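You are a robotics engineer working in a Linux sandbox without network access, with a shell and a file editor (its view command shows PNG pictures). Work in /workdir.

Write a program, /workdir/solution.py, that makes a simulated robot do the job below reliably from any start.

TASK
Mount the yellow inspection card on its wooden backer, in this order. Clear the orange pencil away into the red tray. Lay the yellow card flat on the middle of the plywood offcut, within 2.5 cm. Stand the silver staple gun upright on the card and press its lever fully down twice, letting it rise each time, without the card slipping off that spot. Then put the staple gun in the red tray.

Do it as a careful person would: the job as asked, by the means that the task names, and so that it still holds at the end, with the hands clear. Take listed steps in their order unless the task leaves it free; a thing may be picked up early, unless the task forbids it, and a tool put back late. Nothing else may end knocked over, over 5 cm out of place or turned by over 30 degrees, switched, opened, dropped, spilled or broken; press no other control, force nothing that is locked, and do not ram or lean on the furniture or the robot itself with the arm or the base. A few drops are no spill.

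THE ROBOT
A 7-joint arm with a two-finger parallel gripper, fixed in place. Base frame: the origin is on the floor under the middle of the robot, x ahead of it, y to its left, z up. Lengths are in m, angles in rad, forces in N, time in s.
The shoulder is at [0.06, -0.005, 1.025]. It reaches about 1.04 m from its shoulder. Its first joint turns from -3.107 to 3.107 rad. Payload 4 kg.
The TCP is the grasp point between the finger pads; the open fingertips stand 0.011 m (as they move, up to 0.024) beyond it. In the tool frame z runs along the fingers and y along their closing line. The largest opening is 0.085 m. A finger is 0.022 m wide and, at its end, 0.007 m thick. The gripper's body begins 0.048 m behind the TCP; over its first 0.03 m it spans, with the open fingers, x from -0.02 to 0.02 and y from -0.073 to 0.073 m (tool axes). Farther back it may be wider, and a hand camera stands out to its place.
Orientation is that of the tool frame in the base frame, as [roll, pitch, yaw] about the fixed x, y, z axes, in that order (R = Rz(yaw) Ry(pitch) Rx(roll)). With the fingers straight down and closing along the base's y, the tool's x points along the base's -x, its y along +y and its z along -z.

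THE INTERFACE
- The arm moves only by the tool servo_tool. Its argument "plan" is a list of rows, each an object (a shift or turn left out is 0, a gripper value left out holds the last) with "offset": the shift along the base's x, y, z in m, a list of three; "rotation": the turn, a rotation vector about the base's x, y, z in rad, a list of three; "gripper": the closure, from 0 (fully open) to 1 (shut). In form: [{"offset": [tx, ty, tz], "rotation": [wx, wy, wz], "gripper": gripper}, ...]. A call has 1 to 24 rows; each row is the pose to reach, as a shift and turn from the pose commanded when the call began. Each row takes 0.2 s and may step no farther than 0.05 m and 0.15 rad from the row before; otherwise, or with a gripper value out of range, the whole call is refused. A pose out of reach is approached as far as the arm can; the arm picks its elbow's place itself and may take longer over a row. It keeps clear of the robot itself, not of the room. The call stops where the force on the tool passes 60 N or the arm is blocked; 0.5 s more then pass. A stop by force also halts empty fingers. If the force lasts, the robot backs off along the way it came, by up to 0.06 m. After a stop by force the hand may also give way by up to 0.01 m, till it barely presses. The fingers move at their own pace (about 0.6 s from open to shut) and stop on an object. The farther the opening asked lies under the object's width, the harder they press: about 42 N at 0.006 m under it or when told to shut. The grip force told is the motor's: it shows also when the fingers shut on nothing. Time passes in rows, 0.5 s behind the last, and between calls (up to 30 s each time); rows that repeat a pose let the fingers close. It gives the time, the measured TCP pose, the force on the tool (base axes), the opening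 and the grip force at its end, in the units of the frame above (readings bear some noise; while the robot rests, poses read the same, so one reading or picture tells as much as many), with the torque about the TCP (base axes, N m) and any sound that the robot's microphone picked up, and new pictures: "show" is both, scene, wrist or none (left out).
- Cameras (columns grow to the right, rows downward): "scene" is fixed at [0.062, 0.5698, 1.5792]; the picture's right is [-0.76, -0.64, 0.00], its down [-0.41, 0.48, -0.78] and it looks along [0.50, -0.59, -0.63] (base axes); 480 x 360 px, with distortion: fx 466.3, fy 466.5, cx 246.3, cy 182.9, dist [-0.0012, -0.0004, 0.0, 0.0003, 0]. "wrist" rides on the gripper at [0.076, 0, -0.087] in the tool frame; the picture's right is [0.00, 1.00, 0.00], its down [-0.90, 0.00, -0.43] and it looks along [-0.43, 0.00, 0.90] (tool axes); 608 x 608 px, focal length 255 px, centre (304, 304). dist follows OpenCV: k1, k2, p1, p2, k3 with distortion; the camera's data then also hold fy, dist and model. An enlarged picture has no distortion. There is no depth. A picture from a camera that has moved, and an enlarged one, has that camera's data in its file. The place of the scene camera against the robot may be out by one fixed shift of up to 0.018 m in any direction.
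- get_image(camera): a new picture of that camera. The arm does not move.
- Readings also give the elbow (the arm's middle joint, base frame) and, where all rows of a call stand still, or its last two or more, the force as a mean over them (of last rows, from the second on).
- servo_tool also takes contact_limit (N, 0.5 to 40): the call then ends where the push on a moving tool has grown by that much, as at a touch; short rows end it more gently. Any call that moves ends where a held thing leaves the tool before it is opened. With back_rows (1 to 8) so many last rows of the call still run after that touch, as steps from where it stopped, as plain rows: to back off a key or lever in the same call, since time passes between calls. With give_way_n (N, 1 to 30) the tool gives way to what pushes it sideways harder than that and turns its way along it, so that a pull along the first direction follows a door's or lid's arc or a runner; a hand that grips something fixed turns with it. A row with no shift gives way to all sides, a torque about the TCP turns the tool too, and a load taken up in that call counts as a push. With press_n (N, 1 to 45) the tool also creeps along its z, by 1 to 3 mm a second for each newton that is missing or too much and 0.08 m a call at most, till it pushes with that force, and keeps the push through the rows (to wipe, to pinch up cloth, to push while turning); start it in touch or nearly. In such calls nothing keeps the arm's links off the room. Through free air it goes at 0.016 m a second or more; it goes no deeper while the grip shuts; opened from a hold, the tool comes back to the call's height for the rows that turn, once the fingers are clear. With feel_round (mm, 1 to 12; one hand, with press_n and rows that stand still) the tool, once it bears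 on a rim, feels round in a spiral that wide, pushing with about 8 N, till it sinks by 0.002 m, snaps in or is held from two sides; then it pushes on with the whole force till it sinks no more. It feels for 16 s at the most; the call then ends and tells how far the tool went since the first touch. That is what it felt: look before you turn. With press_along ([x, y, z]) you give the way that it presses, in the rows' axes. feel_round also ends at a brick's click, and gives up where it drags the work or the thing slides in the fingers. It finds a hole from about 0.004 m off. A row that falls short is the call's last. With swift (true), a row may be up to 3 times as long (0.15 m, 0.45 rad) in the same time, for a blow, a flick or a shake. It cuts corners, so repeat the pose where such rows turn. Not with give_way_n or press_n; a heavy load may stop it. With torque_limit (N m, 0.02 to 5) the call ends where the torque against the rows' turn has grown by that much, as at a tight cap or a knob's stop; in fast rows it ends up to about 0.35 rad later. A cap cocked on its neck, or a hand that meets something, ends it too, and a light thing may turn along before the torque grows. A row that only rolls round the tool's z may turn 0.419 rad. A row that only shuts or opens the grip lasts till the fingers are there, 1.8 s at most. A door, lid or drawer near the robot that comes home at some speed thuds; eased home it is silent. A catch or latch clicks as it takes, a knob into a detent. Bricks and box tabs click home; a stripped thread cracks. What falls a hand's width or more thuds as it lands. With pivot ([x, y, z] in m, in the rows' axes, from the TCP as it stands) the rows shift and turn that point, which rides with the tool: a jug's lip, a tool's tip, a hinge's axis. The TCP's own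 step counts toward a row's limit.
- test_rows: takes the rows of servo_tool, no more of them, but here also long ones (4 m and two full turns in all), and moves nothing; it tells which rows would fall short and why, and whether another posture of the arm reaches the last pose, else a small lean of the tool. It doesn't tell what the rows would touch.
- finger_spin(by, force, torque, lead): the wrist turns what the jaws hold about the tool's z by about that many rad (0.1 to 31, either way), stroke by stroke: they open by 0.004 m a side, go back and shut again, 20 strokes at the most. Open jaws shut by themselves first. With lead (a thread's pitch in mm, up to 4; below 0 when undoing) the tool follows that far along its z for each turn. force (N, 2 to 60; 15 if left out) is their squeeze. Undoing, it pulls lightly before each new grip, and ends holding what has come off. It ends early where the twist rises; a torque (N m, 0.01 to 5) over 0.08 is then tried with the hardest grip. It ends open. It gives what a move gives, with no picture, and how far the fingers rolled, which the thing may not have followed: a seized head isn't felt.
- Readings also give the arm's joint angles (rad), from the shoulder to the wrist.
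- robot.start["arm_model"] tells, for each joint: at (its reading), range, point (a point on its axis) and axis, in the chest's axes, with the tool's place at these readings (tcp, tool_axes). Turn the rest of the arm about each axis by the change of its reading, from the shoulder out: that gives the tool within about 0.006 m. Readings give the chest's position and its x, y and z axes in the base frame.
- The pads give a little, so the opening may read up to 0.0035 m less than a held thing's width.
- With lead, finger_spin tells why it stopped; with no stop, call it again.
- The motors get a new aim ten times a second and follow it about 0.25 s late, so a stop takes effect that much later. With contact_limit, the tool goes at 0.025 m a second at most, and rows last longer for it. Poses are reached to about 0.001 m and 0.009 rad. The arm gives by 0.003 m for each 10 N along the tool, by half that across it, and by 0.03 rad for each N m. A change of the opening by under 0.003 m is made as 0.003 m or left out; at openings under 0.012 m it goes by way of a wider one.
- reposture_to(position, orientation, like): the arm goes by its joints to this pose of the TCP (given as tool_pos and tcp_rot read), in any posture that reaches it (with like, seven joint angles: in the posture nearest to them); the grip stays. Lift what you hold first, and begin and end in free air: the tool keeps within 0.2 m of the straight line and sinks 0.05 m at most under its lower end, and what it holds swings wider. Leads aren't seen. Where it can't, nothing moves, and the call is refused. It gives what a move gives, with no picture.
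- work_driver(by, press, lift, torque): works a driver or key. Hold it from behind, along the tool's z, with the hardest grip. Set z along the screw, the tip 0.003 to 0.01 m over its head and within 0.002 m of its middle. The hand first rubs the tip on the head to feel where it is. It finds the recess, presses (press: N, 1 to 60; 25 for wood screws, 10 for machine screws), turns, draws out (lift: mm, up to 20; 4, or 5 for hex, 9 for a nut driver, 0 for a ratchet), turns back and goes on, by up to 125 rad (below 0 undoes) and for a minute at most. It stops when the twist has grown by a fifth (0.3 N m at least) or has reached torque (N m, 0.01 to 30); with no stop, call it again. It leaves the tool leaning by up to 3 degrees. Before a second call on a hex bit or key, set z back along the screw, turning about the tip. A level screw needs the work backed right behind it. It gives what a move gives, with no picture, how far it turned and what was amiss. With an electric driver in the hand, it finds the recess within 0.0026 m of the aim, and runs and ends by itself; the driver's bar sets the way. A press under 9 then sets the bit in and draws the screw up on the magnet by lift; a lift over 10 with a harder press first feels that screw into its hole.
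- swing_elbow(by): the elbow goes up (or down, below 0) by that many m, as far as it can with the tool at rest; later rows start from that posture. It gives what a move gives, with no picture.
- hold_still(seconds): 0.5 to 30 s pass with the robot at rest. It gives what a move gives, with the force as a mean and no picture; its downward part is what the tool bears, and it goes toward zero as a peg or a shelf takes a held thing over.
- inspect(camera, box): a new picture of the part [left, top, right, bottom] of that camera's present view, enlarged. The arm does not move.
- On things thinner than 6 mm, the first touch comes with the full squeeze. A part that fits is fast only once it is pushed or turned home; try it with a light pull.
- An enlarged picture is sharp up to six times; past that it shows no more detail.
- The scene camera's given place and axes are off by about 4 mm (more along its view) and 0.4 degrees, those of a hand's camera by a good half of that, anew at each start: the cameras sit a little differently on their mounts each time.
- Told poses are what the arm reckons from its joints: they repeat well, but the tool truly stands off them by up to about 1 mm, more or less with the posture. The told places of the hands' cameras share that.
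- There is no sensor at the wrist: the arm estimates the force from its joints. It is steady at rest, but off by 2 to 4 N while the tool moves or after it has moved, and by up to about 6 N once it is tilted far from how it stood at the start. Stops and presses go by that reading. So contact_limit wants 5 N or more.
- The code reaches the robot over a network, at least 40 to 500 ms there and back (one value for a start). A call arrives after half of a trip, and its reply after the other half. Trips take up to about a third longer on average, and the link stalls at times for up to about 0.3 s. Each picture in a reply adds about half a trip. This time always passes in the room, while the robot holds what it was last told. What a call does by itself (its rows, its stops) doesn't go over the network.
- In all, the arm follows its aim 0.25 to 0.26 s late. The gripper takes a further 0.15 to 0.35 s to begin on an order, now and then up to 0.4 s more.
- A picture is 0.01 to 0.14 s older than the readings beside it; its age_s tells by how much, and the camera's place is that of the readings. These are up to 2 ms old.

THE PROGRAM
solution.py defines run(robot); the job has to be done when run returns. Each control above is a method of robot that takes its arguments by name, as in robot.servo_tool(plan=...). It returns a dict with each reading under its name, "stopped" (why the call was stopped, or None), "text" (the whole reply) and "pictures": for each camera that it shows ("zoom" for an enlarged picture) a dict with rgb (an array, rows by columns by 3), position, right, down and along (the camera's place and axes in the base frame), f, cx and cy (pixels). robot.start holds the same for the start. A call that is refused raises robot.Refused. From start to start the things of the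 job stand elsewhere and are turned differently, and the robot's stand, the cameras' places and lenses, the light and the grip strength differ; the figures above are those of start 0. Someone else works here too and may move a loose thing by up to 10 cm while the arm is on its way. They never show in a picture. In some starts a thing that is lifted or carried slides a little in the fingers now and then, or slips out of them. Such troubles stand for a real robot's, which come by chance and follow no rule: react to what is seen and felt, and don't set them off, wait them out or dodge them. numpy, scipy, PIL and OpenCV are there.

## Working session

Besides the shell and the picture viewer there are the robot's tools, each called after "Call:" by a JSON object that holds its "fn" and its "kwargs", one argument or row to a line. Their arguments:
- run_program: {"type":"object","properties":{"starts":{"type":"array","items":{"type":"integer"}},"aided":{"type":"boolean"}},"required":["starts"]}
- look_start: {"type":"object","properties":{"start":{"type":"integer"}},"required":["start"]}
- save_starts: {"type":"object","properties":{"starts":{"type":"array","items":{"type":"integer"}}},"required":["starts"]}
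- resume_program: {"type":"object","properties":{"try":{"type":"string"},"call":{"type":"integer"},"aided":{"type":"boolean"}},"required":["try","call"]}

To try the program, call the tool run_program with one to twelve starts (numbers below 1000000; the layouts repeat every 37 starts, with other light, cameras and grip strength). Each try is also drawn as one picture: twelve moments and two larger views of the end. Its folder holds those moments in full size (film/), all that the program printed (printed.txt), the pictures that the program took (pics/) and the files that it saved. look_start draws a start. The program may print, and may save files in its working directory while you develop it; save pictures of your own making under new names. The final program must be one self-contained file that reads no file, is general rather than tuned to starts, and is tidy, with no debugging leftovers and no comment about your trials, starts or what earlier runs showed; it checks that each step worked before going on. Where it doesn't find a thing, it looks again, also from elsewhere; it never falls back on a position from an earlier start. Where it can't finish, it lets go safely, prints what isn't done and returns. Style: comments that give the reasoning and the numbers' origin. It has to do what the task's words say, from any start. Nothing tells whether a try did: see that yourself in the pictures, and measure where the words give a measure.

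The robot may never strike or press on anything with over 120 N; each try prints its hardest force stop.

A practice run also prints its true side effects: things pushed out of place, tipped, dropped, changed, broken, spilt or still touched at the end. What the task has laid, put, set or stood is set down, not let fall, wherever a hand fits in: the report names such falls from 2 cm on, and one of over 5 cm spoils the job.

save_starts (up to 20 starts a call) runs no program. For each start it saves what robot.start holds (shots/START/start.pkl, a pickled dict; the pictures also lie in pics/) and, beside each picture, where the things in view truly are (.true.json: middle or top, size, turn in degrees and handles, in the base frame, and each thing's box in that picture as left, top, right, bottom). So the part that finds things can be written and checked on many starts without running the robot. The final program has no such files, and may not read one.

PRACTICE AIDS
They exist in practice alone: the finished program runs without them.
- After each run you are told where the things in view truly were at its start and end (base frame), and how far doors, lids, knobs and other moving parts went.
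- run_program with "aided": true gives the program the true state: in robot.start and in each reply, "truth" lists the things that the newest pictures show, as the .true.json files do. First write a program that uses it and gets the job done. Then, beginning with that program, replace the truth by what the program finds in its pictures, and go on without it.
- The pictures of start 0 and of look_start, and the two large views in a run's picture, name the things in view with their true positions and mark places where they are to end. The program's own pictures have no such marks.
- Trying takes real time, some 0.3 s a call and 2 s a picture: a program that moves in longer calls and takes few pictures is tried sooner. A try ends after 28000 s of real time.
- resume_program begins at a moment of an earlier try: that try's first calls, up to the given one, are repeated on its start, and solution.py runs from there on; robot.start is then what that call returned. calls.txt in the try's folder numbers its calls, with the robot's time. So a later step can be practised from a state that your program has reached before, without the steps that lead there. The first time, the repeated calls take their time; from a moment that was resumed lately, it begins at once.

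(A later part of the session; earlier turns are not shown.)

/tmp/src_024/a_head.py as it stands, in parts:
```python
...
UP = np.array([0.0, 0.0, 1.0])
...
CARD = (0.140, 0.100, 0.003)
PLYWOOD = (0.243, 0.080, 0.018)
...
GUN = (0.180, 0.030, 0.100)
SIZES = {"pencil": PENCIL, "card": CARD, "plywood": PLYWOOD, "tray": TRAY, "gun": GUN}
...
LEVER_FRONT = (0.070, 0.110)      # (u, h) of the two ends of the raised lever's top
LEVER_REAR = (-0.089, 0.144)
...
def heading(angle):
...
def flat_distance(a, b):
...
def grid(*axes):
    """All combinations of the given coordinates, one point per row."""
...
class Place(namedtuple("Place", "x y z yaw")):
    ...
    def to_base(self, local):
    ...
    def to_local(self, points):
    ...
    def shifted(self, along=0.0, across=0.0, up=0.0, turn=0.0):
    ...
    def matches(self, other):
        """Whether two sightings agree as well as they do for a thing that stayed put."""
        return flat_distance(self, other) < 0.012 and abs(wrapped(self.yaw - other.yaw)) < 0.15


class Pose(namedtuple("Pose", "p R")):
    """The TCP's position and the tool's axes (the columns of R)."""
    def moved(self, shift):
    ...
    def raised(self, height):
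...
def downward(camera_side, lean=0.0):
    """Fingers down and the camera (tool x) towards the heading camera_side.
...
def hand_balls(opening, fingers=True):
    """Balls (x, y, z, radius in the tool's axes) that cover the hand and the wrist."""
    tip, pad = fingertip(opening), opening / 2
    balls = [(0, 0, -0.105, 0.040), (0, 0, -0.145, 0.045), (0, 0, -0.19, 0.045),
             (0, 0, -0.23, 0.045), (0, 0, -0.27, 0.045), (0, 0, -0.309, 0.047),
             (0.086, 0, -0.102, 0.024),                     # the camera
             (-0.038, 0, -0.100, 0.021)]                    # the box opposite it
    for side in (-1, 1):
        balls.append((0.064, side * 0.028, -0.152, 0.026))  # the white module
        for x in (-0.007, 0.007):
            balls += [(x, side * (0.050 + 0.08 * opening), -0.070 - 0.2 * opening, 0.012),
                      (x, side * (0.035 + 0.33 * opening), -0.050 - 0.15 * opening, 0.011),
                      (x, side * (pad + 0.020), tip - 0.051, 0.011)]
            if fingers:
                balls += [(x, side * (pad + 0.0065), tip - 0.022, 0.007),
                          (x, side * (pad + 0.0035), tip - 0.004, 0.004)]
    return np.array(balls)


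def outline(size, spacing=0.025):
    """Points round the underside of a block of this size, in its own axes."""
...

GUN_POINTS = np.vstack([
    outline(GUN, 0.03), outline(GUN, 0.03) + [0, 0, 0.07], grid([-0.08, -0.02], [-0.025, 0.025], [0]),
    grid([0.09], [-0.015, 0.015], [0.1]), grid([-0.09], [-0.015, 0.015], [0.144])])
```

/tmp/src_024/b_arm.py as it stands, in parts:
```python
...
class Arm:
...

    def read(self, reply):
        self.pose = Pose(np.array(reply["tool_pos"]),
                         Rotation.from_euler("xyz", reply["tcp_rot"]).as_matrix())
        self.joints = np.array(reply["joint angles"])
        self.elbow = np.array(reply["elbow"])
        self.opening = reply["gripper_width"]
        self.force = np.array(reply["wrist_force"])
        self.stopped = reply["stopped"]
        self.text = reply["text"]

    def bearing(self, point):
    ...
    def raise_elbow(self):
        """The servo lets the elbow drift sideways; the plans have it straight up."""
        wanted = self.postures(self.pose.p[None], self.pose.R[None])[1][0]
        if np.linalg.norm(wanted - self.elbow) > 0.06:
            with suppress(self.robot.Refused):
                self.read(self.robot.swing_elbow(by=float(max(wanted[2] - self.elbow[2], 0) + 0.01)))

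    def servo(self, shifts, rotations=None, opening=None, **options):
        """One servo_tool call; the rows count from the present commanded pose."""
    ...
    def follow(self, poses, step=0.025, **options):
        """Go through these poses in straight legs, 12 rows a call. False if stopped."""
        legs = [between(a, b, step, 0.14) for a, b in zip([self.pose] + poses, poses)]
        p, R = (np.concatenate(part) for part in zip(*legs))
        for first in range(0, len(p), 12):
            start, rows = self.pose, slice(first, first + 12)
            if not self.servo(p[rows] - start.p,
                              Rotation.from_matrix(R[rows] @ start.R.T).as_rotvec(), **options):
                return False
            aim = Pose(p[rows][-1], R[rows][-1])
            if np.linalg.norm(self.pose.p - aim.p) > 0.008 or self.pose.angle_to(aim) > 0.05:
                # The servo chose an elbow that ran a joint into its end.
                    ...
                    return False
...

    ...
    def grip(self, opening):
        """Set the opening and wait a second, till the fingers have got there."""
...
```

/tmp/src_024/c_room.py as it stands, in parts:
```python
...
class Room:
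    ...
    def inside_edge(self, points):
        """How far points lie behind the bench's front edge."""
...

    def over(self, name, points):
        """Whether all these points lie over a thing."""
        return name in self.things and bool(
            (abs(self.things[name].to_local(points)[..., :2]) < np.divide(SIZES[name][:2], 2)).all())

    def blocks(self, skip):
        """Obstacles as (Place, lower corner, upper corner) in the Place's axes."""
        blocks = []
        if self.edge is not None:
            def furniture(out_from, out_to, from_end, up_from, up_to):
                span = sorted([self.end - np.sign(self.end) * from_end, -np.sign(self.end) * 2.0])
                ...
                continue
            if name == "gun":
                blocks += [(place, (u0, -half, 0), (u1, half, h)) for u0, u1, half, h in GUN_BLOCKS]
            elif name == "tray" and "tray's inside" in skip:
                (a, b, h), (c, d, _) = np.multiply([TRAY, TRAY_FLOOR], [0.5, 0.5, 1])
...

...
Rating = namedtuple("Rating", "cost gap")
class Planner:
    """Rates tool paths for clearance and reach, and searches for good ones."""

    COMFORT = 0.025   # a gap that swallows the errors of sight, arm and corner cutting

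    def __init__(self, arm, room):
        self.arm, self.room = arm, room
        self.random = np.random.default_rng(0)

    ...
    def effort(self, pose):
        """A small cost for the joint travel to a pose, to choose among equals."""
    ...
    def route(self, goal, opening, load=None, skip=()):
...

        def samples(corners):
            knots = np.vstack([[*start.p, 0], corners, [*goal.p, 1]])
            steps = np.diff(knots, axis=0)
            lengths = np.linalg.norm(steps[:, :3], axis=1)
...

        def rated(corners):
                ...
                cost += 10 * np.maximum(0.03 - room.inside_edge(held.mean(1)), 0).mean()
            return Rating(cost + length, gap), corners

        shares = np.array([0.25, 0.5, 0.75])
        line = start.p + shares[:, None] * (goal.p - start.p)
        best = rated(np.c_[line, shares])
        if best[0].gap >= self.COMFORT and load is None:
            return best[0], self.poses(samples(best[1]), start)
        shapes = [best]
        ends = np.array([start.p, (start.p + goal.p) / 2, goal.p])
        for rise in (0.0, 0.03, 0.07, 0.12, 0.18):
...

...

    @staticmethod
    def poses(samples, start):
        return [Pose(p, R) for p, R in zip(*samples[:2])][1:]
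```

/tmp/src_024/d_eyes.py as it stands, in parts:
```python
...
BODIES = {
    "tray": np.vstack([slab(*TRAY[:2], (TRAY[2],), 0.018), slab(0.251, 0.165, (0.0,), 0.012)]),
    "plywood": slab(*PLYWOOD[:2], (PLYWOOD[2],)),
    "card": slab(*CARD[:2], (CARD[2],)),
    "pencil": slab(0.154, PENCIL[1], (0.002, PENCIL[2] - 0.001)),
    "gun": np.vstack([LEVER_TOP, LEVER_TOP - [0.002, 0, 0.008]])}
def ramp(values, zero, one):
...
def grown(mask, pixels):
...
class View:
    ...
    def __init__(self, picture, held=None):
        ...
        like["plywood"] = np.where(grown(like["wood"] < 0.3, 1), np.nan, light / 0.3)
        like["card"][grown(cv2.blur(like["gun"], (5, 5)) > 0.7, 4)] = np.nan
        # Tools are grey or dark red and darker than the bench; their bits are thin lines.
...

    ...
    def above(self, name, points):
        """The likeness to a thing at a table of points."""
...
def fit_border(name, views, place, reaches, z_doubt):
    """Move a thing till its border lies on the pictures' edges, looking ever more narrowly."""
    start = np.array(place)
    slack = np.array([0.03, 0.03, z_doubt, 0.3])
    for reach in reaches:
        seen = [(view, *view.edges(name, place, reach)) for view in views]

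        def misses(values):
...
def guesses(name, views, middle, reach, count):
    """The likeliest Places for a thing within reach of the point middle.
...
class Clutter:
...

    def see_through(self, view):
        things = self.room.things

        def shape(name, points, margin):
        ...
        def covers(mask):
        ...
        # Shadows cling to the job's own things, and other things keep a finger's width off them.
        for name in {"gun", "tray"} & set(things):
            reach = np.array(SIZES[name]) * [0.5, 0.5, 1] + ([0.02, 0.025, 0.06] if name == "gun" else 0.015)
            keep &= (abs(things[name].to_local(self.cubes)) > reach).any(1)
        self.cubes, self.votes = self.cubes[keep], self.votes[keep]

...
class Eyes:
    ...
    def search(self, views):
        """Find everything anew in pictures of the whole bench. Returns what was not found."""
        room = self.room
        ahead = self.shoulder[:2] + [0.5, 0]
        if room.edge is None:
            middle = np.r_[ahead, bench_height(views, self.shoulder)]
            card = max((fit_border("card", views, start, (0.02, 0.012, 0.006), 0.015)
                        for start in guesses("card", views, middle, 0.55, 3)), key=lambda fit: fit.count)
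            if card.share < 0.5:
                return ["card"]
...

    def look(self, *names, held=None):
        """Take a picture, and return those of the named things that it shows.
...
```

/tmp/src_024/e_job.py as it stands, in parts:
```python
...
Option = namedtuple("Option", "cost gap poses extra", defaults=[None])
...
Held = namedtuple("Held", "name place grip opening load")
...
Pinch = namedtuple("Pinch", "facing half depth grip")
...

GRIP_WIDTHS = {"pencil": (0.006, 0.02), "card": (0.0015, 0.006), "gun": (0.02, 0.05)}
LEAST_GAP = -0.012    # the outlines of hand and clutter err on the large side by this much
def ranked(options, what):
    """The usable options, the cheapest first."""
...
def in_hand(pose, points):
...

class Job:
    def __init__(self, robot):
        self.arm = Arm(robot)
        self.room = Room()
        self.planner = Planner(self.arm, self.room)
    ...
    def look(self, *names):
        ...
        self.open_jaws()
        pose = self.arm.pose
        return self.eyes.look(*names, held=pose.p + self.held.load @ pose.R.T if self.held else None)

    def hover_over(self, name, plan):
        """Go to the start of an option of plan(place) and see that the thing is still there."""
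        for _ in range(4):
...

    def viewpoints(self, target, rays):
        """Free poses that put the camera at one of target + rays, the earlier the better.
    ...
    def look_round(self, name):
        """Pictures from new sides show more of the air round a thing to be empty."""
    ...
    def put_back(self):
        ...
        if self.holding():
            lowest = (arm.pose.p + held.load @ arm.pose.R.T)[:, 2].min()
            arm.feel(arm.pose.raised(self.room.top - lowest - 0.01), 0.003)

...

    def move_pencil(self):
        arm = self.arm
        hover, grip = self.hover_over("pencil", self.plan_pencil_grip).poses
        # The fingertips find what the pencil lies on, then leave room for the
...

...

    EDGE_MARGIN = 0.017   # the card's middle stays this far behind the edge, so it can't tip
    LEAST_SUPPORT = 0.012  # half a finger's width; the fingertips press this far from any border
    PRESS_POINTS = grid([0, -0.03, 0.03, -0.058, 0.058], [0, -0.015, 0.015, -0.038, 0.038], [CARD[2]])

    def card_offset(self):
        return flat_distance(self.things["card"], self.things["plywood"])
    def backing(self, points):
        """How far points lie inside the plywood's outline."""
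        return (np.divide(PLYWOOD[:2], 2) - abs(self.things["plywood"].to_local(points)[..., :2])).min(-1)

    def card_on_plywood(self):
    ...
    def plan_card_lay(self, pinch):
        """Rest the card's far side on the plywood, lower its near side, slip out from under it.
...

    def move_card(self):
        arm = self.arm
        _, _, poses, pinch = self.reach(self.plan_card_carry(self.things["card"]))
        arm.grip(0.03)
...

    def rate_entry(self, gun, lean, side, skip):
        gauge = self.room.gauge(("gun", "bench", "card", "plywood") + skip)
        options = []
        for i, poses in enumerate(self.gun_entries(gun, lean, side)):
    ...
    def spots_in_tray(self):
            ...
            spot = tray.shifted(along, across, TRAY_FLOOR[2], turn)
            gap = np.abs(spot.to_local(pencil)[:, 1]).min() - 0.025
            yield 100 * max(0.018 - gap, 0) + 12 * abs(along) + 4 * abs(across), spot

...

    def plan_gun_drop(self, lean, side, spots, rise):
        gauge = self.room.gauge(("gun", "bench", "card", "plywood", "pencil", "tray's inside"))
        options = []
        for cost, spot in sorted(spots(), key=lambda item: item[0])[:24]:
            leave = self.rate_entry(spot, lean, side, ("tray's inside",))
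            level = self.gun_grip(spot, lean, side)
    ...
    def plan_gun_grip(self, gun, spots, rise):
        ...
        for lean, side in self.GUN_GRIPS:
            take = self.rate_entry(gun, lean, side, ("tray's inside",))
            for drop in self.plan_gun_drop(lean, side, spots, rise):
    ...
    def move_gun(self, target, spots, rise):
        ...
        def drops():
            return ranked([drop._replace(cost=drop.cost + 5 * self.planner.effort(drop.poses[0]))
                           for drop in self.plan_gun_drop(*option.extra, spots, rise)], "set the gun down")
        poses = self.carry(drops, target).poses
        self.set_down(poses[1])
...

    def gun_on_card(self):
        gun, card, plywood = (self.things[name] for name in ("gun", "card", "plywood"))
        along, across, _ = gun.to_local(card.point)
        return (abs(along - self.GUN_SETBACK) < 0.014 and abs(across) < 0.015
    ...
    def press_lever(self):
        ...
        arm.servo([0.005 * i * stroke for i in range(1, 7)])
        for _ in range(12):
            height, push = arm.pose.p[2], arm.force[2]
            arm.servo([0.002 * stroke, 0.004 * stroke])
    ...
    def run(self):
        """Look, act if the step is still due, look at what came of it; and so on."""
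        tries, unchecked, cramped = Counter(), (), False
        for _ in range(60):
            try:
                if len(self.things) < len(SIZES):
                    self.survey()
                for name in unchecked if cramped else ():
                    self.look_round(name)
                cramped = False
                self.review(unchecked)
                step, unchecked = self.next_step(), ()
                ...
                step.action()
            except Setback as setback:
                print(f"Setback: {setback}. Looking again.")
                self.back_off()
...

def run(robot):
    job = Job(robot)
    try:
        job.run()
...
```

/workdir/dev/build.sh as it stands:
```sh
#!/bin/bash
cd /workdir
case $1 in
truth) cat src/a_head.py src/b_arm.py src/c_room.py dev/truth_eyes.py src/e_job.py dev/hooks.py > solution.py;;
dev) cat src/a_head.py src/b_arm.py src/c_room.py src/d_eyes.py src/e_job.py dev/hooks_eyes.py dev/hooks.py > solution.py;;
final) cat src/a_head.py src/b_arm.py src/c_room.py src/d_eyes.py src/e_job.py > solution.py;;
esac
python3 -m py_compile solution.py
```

```bash
cd /workdir && awk 'length>100 {print FILENAME":"FNR": "length": "$0}' src/*.py
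```

```text
src/a_head.py:169: 102:     outline(GUN, 0.03), outline(GUN, 0.03) + [0, 0, 0.07], grid([-0.08, -0.02], [-0.025, 0.025], [0]),
src/b_arm.py:85: 101:                 self.read(self.robot.swing_elbow(by=float(max(wanted[2] - self.elbow[2], 0) + 0.01)))
src/c_room.py:20: 101:             (abs(self.things[name].to_local(points)[..., :2]) < np.divide(SIZES[name][:2], 2)).all())
src/c_room.py:70: 101:                 nearest = np.minimum(nearest, ndimage.map_coordinates(field, cells, order=1, cval=1))
src/d_eyes.py:20: 104: LEVER_TOP = np.array([[u, side, h] for u, h in (LEVER_FRONT, LEVER_REAR) for side in (-0.0157, 0.0157)])
src/d_eyes.py:44: 105:     counts = ndimage.gaussian_filter(np.histogram2d(warm, yellow, (steps, steps), weights=brown)[0], 1.5)
src/d_eyes.py:67: 110:             "card": ramp(yellow - 0.3 * warm, 0.12, 0.28) * ramp(yellow, 0.0, 0.1) * ramp(amber, 0.07, -0.01),
src/d_eyes.py:68: 106:             "gun": ramp(yellow, 0.12, 0.26) * ramp(amber, -0.01, 0.07) * ramp(yellow - warm, -0.2, -0.05),
src/d_eyes.py:84: 105:         self.lines = np.abs(rgb - cv2.medianBlur(picture["rgb"], 11)).max(-1) > 0.13 * (rgb.max(-1) + 40)
src/d_eyes.py:99: 114:         return self.centre + self.f * ((points - self.position) @ self.axes[:2].T) / self.depth(points)[..., None]
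src/d_eyes.py:109: 109:         return cv2.remap(image, pixels.astype(np.float32), None, cv2.INTER_LINEAR, borderValue=(np.nan,) * 3)
src/d_eyes.py:166: 106:             slopes = np.nan_to_num([(misses(values + 1e-4 * unit) - miss) / 1e-4 for unit in np.eye(4)]).T
src/d_eyes.py:215: 107:             line = np.exp(-((out - half[quarter % 2]) / 0.006) ** 2) * (abs(along) < half[1 - quarter % 2])
src/d_eyes.py:274: 102:         peak = (change > 0.1) & (change >= ndimage.maximum_filter1d(np.nan_to_num(change), 5, axis=0))
src/d_eyes.py:276: 106:             if first > 2 and (wood[:first - 1, i] > 0.5).all() and np.isfinite(wood[:first + 5, i]).all():
src/d_eyes.py:302: 103:         self.cubes = (ground[:, None] + np.arange(0.03, 0.305, self.CELL)[:, None] * UP).reshape(-1, 3)
src/d_eyes.py:331: 103:         hand, gun, lever = view.hidden > 0, shape("gun", GUN_POINTS, 3), shape("gun", BODIES["gun"], 0)
src/d_eyes.py:334: 106:         printed = np.any([shape(name, BODIES[name], 4) for name in ("card", "pencil", "plywood")], axis=0)
src/d_eyes.py:336: 108:         dark, lines = covers((view.dark | red) & ~hand & ~gun), covers(view.lines & ~hand & ~gun & ~printed)
src/d_eyes.py:342: 109:             reach = np.array(SIZES[name]) * [0.5, 0.5, 1] + ([0.02, 0.025, 0.06] if name == "gun" else 0.015)
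src/d_eyes.py:388: 109:             starts = starts + [start.shifted(LEVER_FRONT[0] + LEVER_REAR[0], turn=np.pi) for start in starts]
src/d_eyes.py:412: 105:                         for start in guesses("card", views, middle, 0.55, 3)), key=lambda fit: fit.count)
src/d_eyes.py:457: 105:         """A thing was felt to rest at this point; that beats the camera's idea of the bench's height."""
src/e_job.py:113: 101:         return self.eyes.look(*names, held=pose.p + self.held.load @ pose.R.T if self.held else None)
src/e_job.py:141: 103:                 options.append(Option(cost + 2 * self.planner.effort(pose) + 0.08 * rank, gap, [pose]))
src/e_job.py:188: 104:                 pose = Pose(arm.shoulder + 0.37 * heading(azimuth) + 0.25 * UP, downward(azimuth, lean))
src/e_job.py:205: 107:             rays = [room.edge.to_base([out, room.end + (along - nearer) * inward, height - lower]) - target
src/e_job.py:220: 102:         self.held = Held(name, place, arm.pose, arm.opening, in_hand(arm.pose, place.to_base(points)))
src/e_job.py:248: 104:         """Take the load to the start of an option of plan(), and see that the target is still there."""
src/e_job.py:261: 104:         sag = 0.05 if held.name == "gun" else 0.0    # by how much lower it hangs if caught by its lever
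src/e_job.py:280: 103:             balls, gauge = hand_balls(arm.opening), self.room.gauge(("bench", "card", "tray's inside"))
src/e_job.py:332: 102:         for along, across, turn in grid([0, -0.008, 0.008], [-0.038, 0.038, -0.03, 0.03], [0, np.pi]):
src/e_job.py:337: 105:             cost += self.planner.effort(poses[1]) + 10 * (0.04 - abs(across)) + 50 * sooner + 12 * nearer
src/e_job.py:367: 102:     PRESS_POINTS = grid([0, -0.03, 0.03, -0.058, 0.058], [0, -0.015, 0.015, -0.038, 0.038], [CARD[2]])
src/e_job.py:374: 106:         return (np.divide(PLYWOOD[:2], 2) - abs(self.things["plywood"].to_local(points)[..., :2])).min(-1)
src/e_job.py:378: 102:         return self.backing(self.things["card"].to_base(self.PRESS_POINTS)).max() > self.LEAST_SUPPORT
src/e_job.py:398: 103:                 free = (-room.inside_edge(middle) - 0.005 - 0.011 * abs(np.sin(slant))) / np.cos(slant)
src/e_job.py:411: 102:                     options.append(Option(cost, gap - 0.014, poses, Pinch(facing, half, depth, grip)))
src/e_job.py:429: 110:             options.append(Option(cost + 4 * abs(shift) + 60 * tight.max() + 600 * tight.mean(), 0, [], spot))
src/e_job.py:445: 104:                     cost = 3 * flat_distance(point, card) + 20 * max(0.025 - least, 0) + 3 * (1 - share)
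src/e_job.py:455: 103:                 poses = [press.raised(0.09), press, press.moved(slide), press.moved(slide + 0.09 * UP)]
src/e_job.py:457: 104:                 options.append(Option(cost + drag_cost + self.planner.effort(press) + lean, gap, poses))
src/e_job.py:516: 101:             side = flat.to_base([pinch.half - np.sqrt(4 * pinch.half ** 2 - height ** 2), 0, height])
src/e_job.py:522: 109:             options.append(Option(cost + 1.5 * skew + 2 * tilt + 0.3 * joint_travel.max(), gap, poses, flat))
src/e_job.py:530: 108:                 options.append(option._replace(cost=option.cost + self.plan_card_lay(option.extra)[0].cost))
src/e_job.py:569: 108:     GUN_GRIPS = np.vstack([grid([0.0, 0.1, 0.25, 0.4, 0.55], [0, np.pi]), grid([-0.12, -0.25, -0.35], [0])])
src/e_job.py:605: 101:         for along, across, turn in grid([0, -0.012, 0.012], np.linspace(-0.04, 0.04, 9), [0, np.pi]):
src/e_job.py:653: 107:                            for drop in self.plan_gun_drop(*option.extra, spots, rise)], "set the gun down")
src/e_job.py:710: 107:         arm.servo([0.003 * i * -stroke for i in range(1, 21)])    # eased up, so that it does not snap back
```

```bash
cd /workdir && cat > /tmp/tidy1.py <<'E'
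def edit(p,pairs):
    s=open(p).read()
    for a,b in pairs:
        assert s.count(a)==1,(p,s.count(a),a); s=s.replace(a,b)
    open(p,'w').write(s)

edit('src/a_head.py',[
('''GUN_POINTS = np.vstack([
    outline(GUN, 0.03), outline(GUN, 0.03) + [0, 0, 0.07], grid([-0.08, -0.02], [-0.025, 0.025], [0]),
    grid([0.09], [-0.015, 0.015], [0.1]), grid([-0.09], [-0.015, 0.015], [0.144])])
''','''GUN_POINTS = np.vstack([
    outline(GUN, 0.03),                               # sole
    outline(GUN, 0.03) + [0, 0, 0.07],                # top bar
    grid([-0.08, -0.02], [-0.025, 0.025], [0]),       # rubber foot
    grid([0.09], [-0.015, 0.015], [0.1]),             # top of the nose
    grid([-0.09], [-0.015, 0.015], [0.144])])         # end of the lever
'''),
('''    """Balls (x, y, z, radius in the tool's axes) that cover the hand and the wrist."""''',
 '''    """Balls (x, y, z, radius in the tool's axes) that cover the hand and the wrist.

    Fingers, knuckles and camera follow the robot's data; the rest is measured in pictures.
    """'''),
('''        """Whether two sightings agree as well as they do for a thing that stayed put."""''',
 '''        """Whether two sightings agree within twice the camera's error of up to 6 mm."""'''),
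])

edit('src/b_arm.py',[
('''        self.text = reply["text"]
''',''),
('''    def read(self, reply):
''','''    def read(self, reply):
        """Keep the readings of a reply."""
'''),
('''            with suppress(self.robot.Refused):
                self.read(self.robot.swing_elbow(by=float(max(wanted[2] - self.elbow[2], 0) + 0.01)))
''','''            rise = max(wanted[2] - self.elbow[2], 0) + 0.01
            with suppress(self.robot.Refused):
                self.read(self.robot.swing_elbow(by=float(rise)))
'''),
('''        """Go through these poses in straight legs, 12 rows a call. False if stopped."""''',
 '''        """Go through these poses in straight legs, 12 rows a call. False if stopped.

        A row may step 0.05 m and 0.15 rad; half that shift cuts corners less.
        """'''),
])

edit('src/c_room.py',[
('''        return name in self.things and bool(
            (abs(self.things[name].to_local(points)[..., :2]) < np.divide(SIZES[name][:2], 2)).all())
''','''        return name in self.things and bool((self.inside(name, points) > 0).all())
'''),
('''    def over(self, name, points):
''','''    def inside(self, name, points):
        """How far points lie inside a thing's outline, seen from above."""
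        offsets = abs(self.things[name].to_local(points)[..., :2])
        return (np.divide(SIZES[name][:2], 2) - offsets).min(-1)

    def over(self, name, points):
'''),
('''        """Obstacles as (Place, lower corner, upper corner) in the Place's axes."""''',
 '''        """Obstacles as (Place, lower corner, upper corner) in the Place's axes.

        skip names what is left out: things, "bench" or "tray's inside".
        """'''),
('''                nearest = np.minimum(nearest, ndimage.map_coordinates(field, cells, order=1, cval=1))
''','''                clutter = ndimage.map_coordinates(field, cells, order=1, cval=1)
                nearest = np.minimum(nearest, clutter)
'''),
('''    """Rates tool paths for clearance and reach, and searches for good ones."""
''','''    """Rates tool paths for clearance and reach, and searches for good ones.

    A cost of 1 weighs as much as a metre's detour. Costs only put the options in
    order; whether an option may be used at all hangs on its least gap.
    """
'''),
('''            return best[0], self.poses(samples(best[1]), start)
        shapes''','''            return finished(*best)
        shapes'''),
('''        return best[0], self.poses(samples(best[1]), start)

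    def turning''','''        return finished(*best)

    def turning'''),
('''            return Rating(cost + length, gap), corners

''','''            return Rating(cost + length, gap), corners

        def finished(rating, corners):
            return rating, [Pose(p, R) for p, R in zip(*samples(corners)[:2])][1:]

'''),
('''
    @staticmethod
    def poses(samples, start):
        return [Pose(p, R) for p, R in zip(*samples[:2])][1:]
''',''),
('''        def samples(corners):
''','''        def samples(corners):
            """Positions and axes every 0.02 m or 0.135 rad, and the path's length."""
'''),
])

edit('src/d_eyes.py',[
('''LEVER_TOP = np.array([[u, side, h] for u, h in (LEVER_FRONT, LEVER_REAR) for side in (-0.0157, 0.0157)])
''','''LEVER_TOP = np.array([[u, side, h] for u, h in (LEVER_FRONT, LEVER_REAR)
                      for side in (-0.0157, 0.0157)])
'''),
('''    counts = ndimage.gaussian_filter(np.histogram2d(warm, yellow, (steps, steps), weights=brown)[0], 1.5)
''','''    counts = np.histogram2d(warm, yellow, (steps, steps), weights=brown)[0]
    counts = ndimage.gaussian_filter(counts, 1.5)
'''),
('''            "card": ramp(yellow - 0.3 * warm, 0.12, 0.28) * ramp(yellow, 0.0, 0.1) * ramp(amber, 0.07, -0.01),
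            "gun": ramp(yellow, 0.12, 0.26) * ramp(amber, -0.01, 0.07) * ramp(yellow - warm, -0.2, -0.05),
''','''            "card": (ramp(yellow - 0.3 * warm, 0.12, 0.28) * ramp(yellow, 0.0, 0.1)
                     * ramp(amber, 0.07, -0.01)),
            "gun": (ramp(yellow, 0.12, 0.26) * ramp(amber, -0.01, 0.07)
                    * ramp(yellow - warm, -0.2, -0.05)),
'''),
('''        like["card"][grown(''','''        # The lever's blurred rim has the card's tone.
        like["card"][grown('''),
('''        self.lines = np.abs(rgb - cv2.medianBlur(picture["rgb"], 11)).max(-1) > 0.13 * (rgb.max(-1) + 40)
''','''        contrast = np.abs(rgb - cv2.medianBlur(picture["rgb"], 11)).max(-1)
        self.lines = contrast > 0.13 * (rgb.max(-1) + 40)
'''),
('''        return self.centre + self.f * ((points - self.position) @ self.axes[:2].T) / self.depth(points)[..., None]
''','''        across = (points - self.position) @ self.axes[:2].T
        return self.centre + self.f * across / self.depth(points)[..., None]
'''),
('''        return cv2.remap(image, pixels.astype(np.float32), None, cv2.INTER_LINEAR, borderValue=(np.nan,) * 3)
''','''        return cv2.remap(image, pixels.astype(np.float32), None, cv2.INTER_LINEAR,
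                         borderValue=(np.nan,) * 3)
'''),
('''            slopes = np.nan_to_num([(misses(values + 1e-4 * unit) - miss) / 1e-4 for unit in np.eye(4)]).T
''','''            slopes = np.nan_to_num([(misses(values + 1e-4 * unit) - miss) / 1e-4
                                    for unit in np.eye(4)]).T
'''),
('''    """Move a thing till its border lies on the pictures' edges, looking ever more narrowly."""''',
 '''    """Move a thing till its border lies on the pictures' edges, looking ever more narrowly.

    This is least squares on x, y, z and yaw, held loosely to the first guess, in which
    points count less the farther they miss.
    """'''),
('''            line = np.exp(-((out - half[quarter % 2]) / 0.006) ** 2) * (abs(along) < half[1 - quarter % 2])
''','''            half_out, half_along = np.roll(half, quarter)
            line = np.exp(-((out - half_out) / 0.006) ** 2) * (abs(along) < half_along)
'''),
('''        peak = (change > 0.1) & (change >= ndimage.maximum_filter1d(np.nan_to_num(change), 5, axis=0))
        for i, first in enumerate(peak.argmax(0)):
            if first > 2 and (wood[:first - 1, i] > 0.5).all() and np.isfinite(wood[:first + 5, i]).all():
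''','''        highest = ndimage.maximum_filter1d(np.nan_to_num(change), 5, axis=0)
        for i, first in enumerate(((change > 0.1) & (change >= highest)).argmax(0)):
            in_sight = np.isfinite(wood[:first + 5, i]).all()
            if first > 2 and in_sight and (wood[:first - 1, i] > 0.5).all():
'''),
('''        self.cubes = (ground[:, None] + np.arange(0.03, 0.305, self.CELL)[:, None] * UP).reshape(-1, 3)
''','''        heights = np.arange(0.03, 0.305, self.CELL)
        self.cubes = (ground[:, None] + heights[:, None] * UP).reshape(-1, 3)
'''),
('''    def see_through(self, view):
''','''    def see_through(self, view):
        """Drop the cubes that this picture shows to be empty; vote for those that hide something."""
'''.replace("Drop the cubes that this picture shows to be empty; vote for those that hide something.","Drop the cubes that a picture shows to be empty; vote for those that hide the bench.")),
('''        hand, gun, lever = view.hidden > 0, shape("gun", GUN_POINTS, 3), shape("gun", BODIES["gun"], 0)
''','''        hand = view.hidden > 0
        gun, lever = shape("gun", GUN_POINTS, 3), shape("gun", BODIES["gun"], 0)
'''),
('''        printed = np.any([shape(name, BODIES[name], 4) for name in ("card", "pencil", "plywood")], axis=0)
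''','''        printed = np.any([shape(name, BODIES[name], 4)
                          for name in ("card", "pencil", "plywood")], axis=0)
'''),
('''        dark, lines = covers((view.dark | red) & ~hand & ~gun), covers(view.lines & ~hand & ~gun & ~printed)
''','''        dark = covers((view.dark | red) & ~hand & ~gun)
        lines = covers(view.lines & ~hand & ~gun & ~printed)
'''),
('''        for name in {"gun", "tray"} & set(things):
            reach = np.array(SIZES[name]) * [0.5, 0.5, 1] + ([0.02, 0.025, 0.06] if name == "gun" else 0.015)
            keep &= (abs(things[name].to_local(self.cubes)) > reach).any(1)
''','''        for name, margin in (("gun", [0.02, 0.025, 0.06]), ("tray", 0.015)):
            if name in things:
                reach = np.array(SIZES[name]) * [0.5, 0.5, 1] + margin
                keep &= (abs(things[name].to_local(self.cubes)) > reach).any(1)
'''),
('''        if name == "gun":
            starts = starts + [start.shifted(LEVER_FRONT[0] + LEVER_REAR[0], turn=np.pi) for start in starts]
''','''        if name == "gun":    # the same lever with the nose at its other end
            starts = starts + [start.shifted(LEVER_FRONT[0] + LEVER_REAR[0], turn=np.pi)
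                               for start in starts]
'''),
('''            card = max((fit_border("card", views, start, (0.02, 0.012, 0.006), 0.015)
                        for start in guesses("card", views, middle, 0.55, 3)), key=lambda fit: fit.count)
''','''            fits = [fit_border("card", views, start, (0.02, 0.012, 0.006), 0.015)
                    for start in guesses("card", views, middle, 0.55, 3)]
            card = max(fits, key=lambda fit: fit.count)
'''),
('''        """Find everything anew in pictures of the whole bench. Returns what was not found."""''',
 '''        """Find everything anew in pictures of the whole bench. Returns what was not found.

        The search covers the 1.1 m square ahead of the robot, which is about its reach.
        A thing counts as found if well over half of its border in sight is confirmed.
        """'''),
('''        """A thing was felt to rest at this point; that beats the camera's idea of the bench's height."""''',
 '''        """A thing was felt to rest at this point, which corrects the bench's height."""'''),
])

edit('src/e_job.py',[
('''class Job:
    def __init__''','''class Job:
    """The steps of the job. A plan_... method lists ways to do a step and moves nothing."""

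    def __init__'''),
('''        pose = self.arm.pose
        return self.eyes.look(*names, held=pose.p + self.held.load @ pose.R.T if self.held else None)
''','''        return self.eyes.look(*names, held=self.load_points() if self.held else None)
'''),
('''                options.append(Option(cost + 2 * self.planner.effort(pose) + 0.08 * rank, gap, [pose]))
''','''                cost += 2 * self.planner.effort(pose) + 0.08 * rank
                options.append(Option(cost, gap, [pose]))
'''),
('''                pose = Pose(arm.shoulder + 0.37 * heading(azimuth) + 0.25 * UP, downward(azimuth, lean))
''','''                pose = Pose(arm.shoulder + 0.37 * heading(azimuth) + 0.25 * UP,
                            downward(azimuth, lean))
'''),
('''            rays = [room.edge.to_base([out, room.end + (along - nearer) * inward, height - lower]) - target
                    for nearer, lower in grid([0, 0.04, 0.08], [0, 0.04])]
            with suppress(NoRoom):
                self.reach(self.viewpoints(target, rays))
''','''            cameras = room.edge.to_base([[out, room.end + (along - nearer) * inward, height - lower]
                                         for nearer, lower in grid([0, 0.04, 0.08], [0, 0.04])])
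            with suppress(NoRoom):
                self.reach(self.viewpoints(target, cameras - target))
'''),
('''        self.held = Held(name, place, arm.pose, arm.opening, in_hand(arm.pose, place.to_base(points)))
''','''        load = in_hand(arm.pose, place.to_base(points))
        self.held = Held(name, place, arm.pose, arm.opening, load)

    def load_points(self):
        return self.arm.pose.p + self.held.load @ self.arm.pose.R.T
'''),
('''        """Take the load to the start of an option of plan(), and see that the target is still there."""''',
 '''        """Take the load to the first pose of an option of plan(), and look at the target again."""'''),
('''        """Go to the start of an option of plan(place) and see that the thing is still there."""''',
 '''        """Go to the first pose of an option of plan(place), and see that the thing is there."""'''),
('''        sag = 0.05 if held.name == "gun" else 0.0    # by how much lower it hangs if caught by its lever
''','''        sag = 0.05 if held.name == "gun" else 0.0    # it hangs this much lower by its lever
'''),
('''            lowest = (arm.pose.p + held.load @ arm.pose.R.T)[:, 2].min()
''','''            lowest = self.load_points()[:, 2].min() + sag
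'''),
('''            balls, gauge = hand_balls(arm.opening), self.room.gauge(("bench", "card", "tray's inside"))
''','''            balls = hand_balls(arm.opening)
            gauge = self.room.gauge(("bench", "card", "tray's inside"))
'''),
('''        for along, across, turn in grid([0, -0.008, 0.008], [-0.038, 0.038, -0.03, 0.03], [0, np.pi]):
''','''        # The tray's floor leaves the pencil 16 mm at either end, the hand 38 mm to either side.
        spots = grid([0, -0.008, 0.008], [-0.038, 0.038, -0.03, 0.03], [0, np.pi])
        for along, across, turn in spots:
'''),
('''            cost += self.planner.effort(poses[1]) + 10 * (0.04 - abs(across)) + 50 * sooner + 12 * nearer
''','''            cost += self.planner.effort(poses[1]) + 10 * (0.04 - abs(across)) + 50 * sooner
            cost += 12 * nearer    # the side nearer the robot is kept for the gun
'''),
('''    def move_pencil(self):
''','''    def move_pencil(self):
        """Pick the pencil up and lay it in the tray."""
'''),
('''    EDGE_MARGIN = 0.017   # the card's middle stays this far behind the edge, so it can't tip
    LEAST_SUPPORT = 0.012  # half a finger's width; the fingertips press this far from any border
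    PRESS_POINTS = grid([0, -0.03, 0.03, -0.058, 0.058], [0, -0.015, 0.015, -0.038, 0.038], [CARD[2]])
''','''    EDGE_MARGIN = 0.017     # the card's middle stays this far behind the edge, so it can't tip
    LEAST_SUPPORT = 0.012   # half a finger's width; the fingertips press this far from any border
    PRESS_POINTS = grid([0, -0.03, 0.03, -0.058, 0.058], [0, -0.015, 0.015, -0.038, 0.038],
                        [CARD[2]])
'''),
('''        """How far points lie inside the plywood's outline."""
        return (np.divide(PLYWOOD[:2], 2) - abs(self.things["plywood"].to_local(points)[..., :2])).min(-1)
''','''        return self.room.inside("plywood", points)
'''),
('''        return self.backing(self.things["card"].to_base(self.PRESS_POINTS)).max() > self.LEAST_SUPPORT
''','''        points = self.things["card"].to_base(self.PRESS_POINTS)
        return self.backing(points).max() > self.LEAST_SUPPORT
'''),
('''                free = (-room.inside_edge(middle) - 0.005 - 0.011 * abs(np.sin(slant))) / np.cos(slant)
                depth = min(free, 0.025, 0.048 - 0.025 * np.tan(skew))
''','''                free = -room.inside_edge(middle) - 0.005 - 0.011 * abs(np.sin(slant))
                depth = min(free / np.cos(slant), 0.025, 0.048 - 0.025 * np.tan(skew))
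'''),
('''                    options.append(Option(cost, gap - 0.014, poses, Pinch(facing, half, depth, grip)))
''','''                    # The drawers' sizes do not err on the large side, so 2 mm must truly stay free.
                    pinch = Pinch(facing, half, depth, grip)
                    options.append(Option(cost, gap + LEAST_GAP - 0.002, poses, pinch))
'''.replace("The drawers' sizes do not err on the large side, so 2 mm must truly stay free.","The drawers' outline has nothing to spare, so 2 mm must stay free.")),
('''            options.append(Option(cost + 4 * abs(shift) + 60 * tight.max() + 600 * tight.mean(), 0, [], spot))
''','''            cost += 4 * abs(shift) + 60 * tight.max() + 600 * tight.mean()
            options.append(Option(cost, 0, [], spot))
'''),
('''                    cost = 3 * flat_distance(point, card) + 20 * max(0.025 - least, 0) + 3 * (1 - share)
''','''                    cost = 3 * (flat_distance(point, card) + 1 - share) + 20 * max(0.025 - least, 0)
'''),
('''                poses = [press.raised(0.09), press, press.moved(slide), press.moved(slide + 0.09 * UP)]
''','''                end = press.moved(slide)
                poses = [press.raised(0.09), press, end, end.raised(0.09)]
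'''),
('''                options.append(Option(cost + drag_cost + self.planner.effort(press) + lean, gap, poses))
''','''                cost += drag_cost + self.planner.effort(press) + lean
                options.append(Option(cost, gap, poses))
'''),
('''            side = flat.to_base([pinch.half - np.sqrt(4 * pinch.half ** 2 - height ** 2), 0, height])
''','''            run = np.sqrt(4 * pinch.half ** 2 - height ** 2)
            side = flat.to_base([pinch.half - run, 0, height])
'''.replace('run =','span =').replace('- run,','- span,')),
('''            options.append(Option(cost + 1.5 * skew + 2 * tilt + 0.3 * joint_travel.max(), gap, poses, flat))
''','''            cost += 1.5 * skew + 2 * tilt + 0.3 * joint_travel.max()
            options.append(Option(cost, gap, poses, flat))
'''),
('''                options.append(option._replace(cost=option.cost + self.plan_card_lay(option.extra)[0].cost))
''','''                lay = self.plan_card_lay(option.extra)[0]
                options.append(option._replace(cost=option.cost + lay.cost))
'''),
('''    def move_card(self):
''','''    def move_card(self):
        """Take the card by its faces where it stands out, and lay it on the plywood."""
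'''),
('''    GUN_GRIPS = np.vstack([grid([0.0, 0.1, 0.25, 0.4, 0.55], [0, np.pi]), grid([-0.12, -0.25, -0.35], [0])])
''','''    GUN_GRIPS = np.vstack([grid([0.0, 0.1, 0.25, 0.4, 0.55], [0, np.pi]),
                           grid([-0.12, -0.25, -0.35], [0])])
'''),
('''    def rate_entry(self, gun, lean, side, skip):
        gauge = self.room.gauge(("gun", "bench", "card", "plywood") + skip)
''','''    def plan_gun_entry(self, gun, lean, side):
        """The best way in to a grip. The reach may tilt the hand by 0.2 rad at the most."""
        gauge = self.room.gauge(("gun", "bench", "card", "plywood", "tray's inside"))
'''),
('''self.rate_entry(spot, lean, side, ("tray's inside",))''','''self.plan_gun_entry(spot, lean, side)'''),
('''self.rate_entry(gun, lean, side, ("tray's inside",))''','''self.plan_gun_entry(gun, lean, side)'''),
('''        for along, across, turn in grid([0, -0.012, 0.012], np.linspace(-0.04, 0.04, 9), [0, np.pi]):
''','''        spots = grid([0, -0.012, 0.012], np.linspace(-0.04, 0.04, 9), [0, np.pi])
        for along, across, turn in spots:
'''),
('''            gap = np.abs(spot.to_local(pencil)[:, 1]).min() - 0.025
''','''            gap = np.abs(spot.to_local(pencil)[:, 1]).min() - 0.025    # from the 50 mm wide foot
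'''),
('''    def plan_gun_drop(self, lean, side, spots, rise):
''','''    def plan_gun_drop(self, lean, side, spots, rise):
        """With this grip: down from rise above each of the best spots(), and out again."""
'''),
('''            return ranked([drop._replace(cost=drop.cost + 5 * self.planner.effort(drop.poses[0]))
                           for drop in self.plan_gun_drop(*option.extra, spots, rise)], "set the gun down")
''','''            options = [drop._replace(cost=drop.cost + 5 * self.planner.effort(drop.poses[0]))
                       for drop in self.plan_gun_drop(*option.extra, spots, rise)]
            return ranked(options, "set the gun down")
'''),
('''    def gun_on_card(self):
''','''    def gun_on_card(self):
        """Whether the gun stands on the card's middle, so that the plywood backs the push."""
'''),
('''        arm.servo([0.003 * i * -stroke for i in range(1, 21)])    # eased up, so that it does not snap back
''','''        arm.servo([0.003 * i * -stroke for i in range(1, 21)])    # eased up, lest it snap back
'''),
('''        for _ in range(12):
            height, push''','''        # It fires at about 30 N. It is at its stop once more push brings no more way.
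        for _ in range(12):
            height, push'''),
('''GRIP_WIDTHS = {''','''# What the jaws may read when shut on each thing: 14, 3 and 33 to 42 mm, with room to spare.
GRIP_WIDTHS = {'''),
('''            except Setback as setback:
''','''            except (Setback, self.arm.robot.Refused) as setback:
'''),
('''def run(robot):
''','''def run(robot):
    """Do the job, or else let go safely and tell what is left."""
'''),
('''                for name in unchecked if cramped else ():
                    self.look_round(name)
                cramped = False
''','''                if cramped and unchecked:
                    self.look_round(unchecked[0])
                cramped = False
'''),
('''        """Look, act if the step is still due, look at what came of it; and so on."""
''','''        """Look, act if the step is still due, look at what came of it; and so on.

        An undisturbed job takes about ten rounds; the limits only end a hopeless one.
        """
'''),
])
E
python3 /tmp/tidy1.py && dev/build.sh final && awk 'length>100 {print FILENAME":"FNR": "length": "$0}' src/*.py; grep -n "rate_entry\|\.text\b" dev/hooks*.py src/*.py
```

```text
(no output)
```

```bash
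cd /workdir && cat /tmp/ts.py | head -30; timeout 500 python3 /tmp/ts.py 2>&1 | tail -12; dev/build.sh dev
```

```text
exec(open('dev/data.py').read()); load_eyes()
sh=[]; bf=Eyes.best_fit
def b(self,name,views,starts):
    f=bf(self,name,views,starts); sh.append((name,round(f.share,2),round(f.doubt*1000,1),r[5:])); return f
Eyes.best_fit=b
for s,r,ds in surveys('runs/01[5689]*'):
    room=Room(); e=Eyes(None,room,SH); m=e.search([View(d['pic']) for d in ds[:3]])
    if m: print(r,m)
for k in BODIES: print(sorted([x for x in sh if x[0]==k],key=lambda x:x[1])[:3])
[('tray', np.float64(0.62), np.float64(1.5), '018_start206'), ('tray', np.float64(0.66), np.float64(1.3), '015_start101'), ('tray', np.float64(0.7), np.float64(1.4), '019_start215')]
[('plywood', np.float64(0.71), np.float64(1.3), '015_start101'), ('plywood', np.float64(0.77), np.float64(1.5), '016_start117'), ('plywood', np.float64(0.8), np.float64(1.1), '018_start205')]
[('card', np.float64(0.72), np.float64(1.4), '016_start114'), ('card', np.float64(0.75), np.float64(1.7), '018_start205'), ('card', np.float64(0.76), np.float64(1.4), '015_start101')]
[('pencil', np.float64(0.74), np.float64(1.9), '015_start101'), ('pencil', np.float64(0.8), np.float64(1.9), '016_start112'), ('pencil', np.float64(0.83), np.float64(1.5), '018_start205')]
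[('gun', np.float64(0.63), np.float64(1.4), '015_start101'), ('gun', np.float64(0.68), np.float64(1.5), '016_start114'), ('gun', np.float64(0.7), np.float64(1.2), '016_start117')]
```

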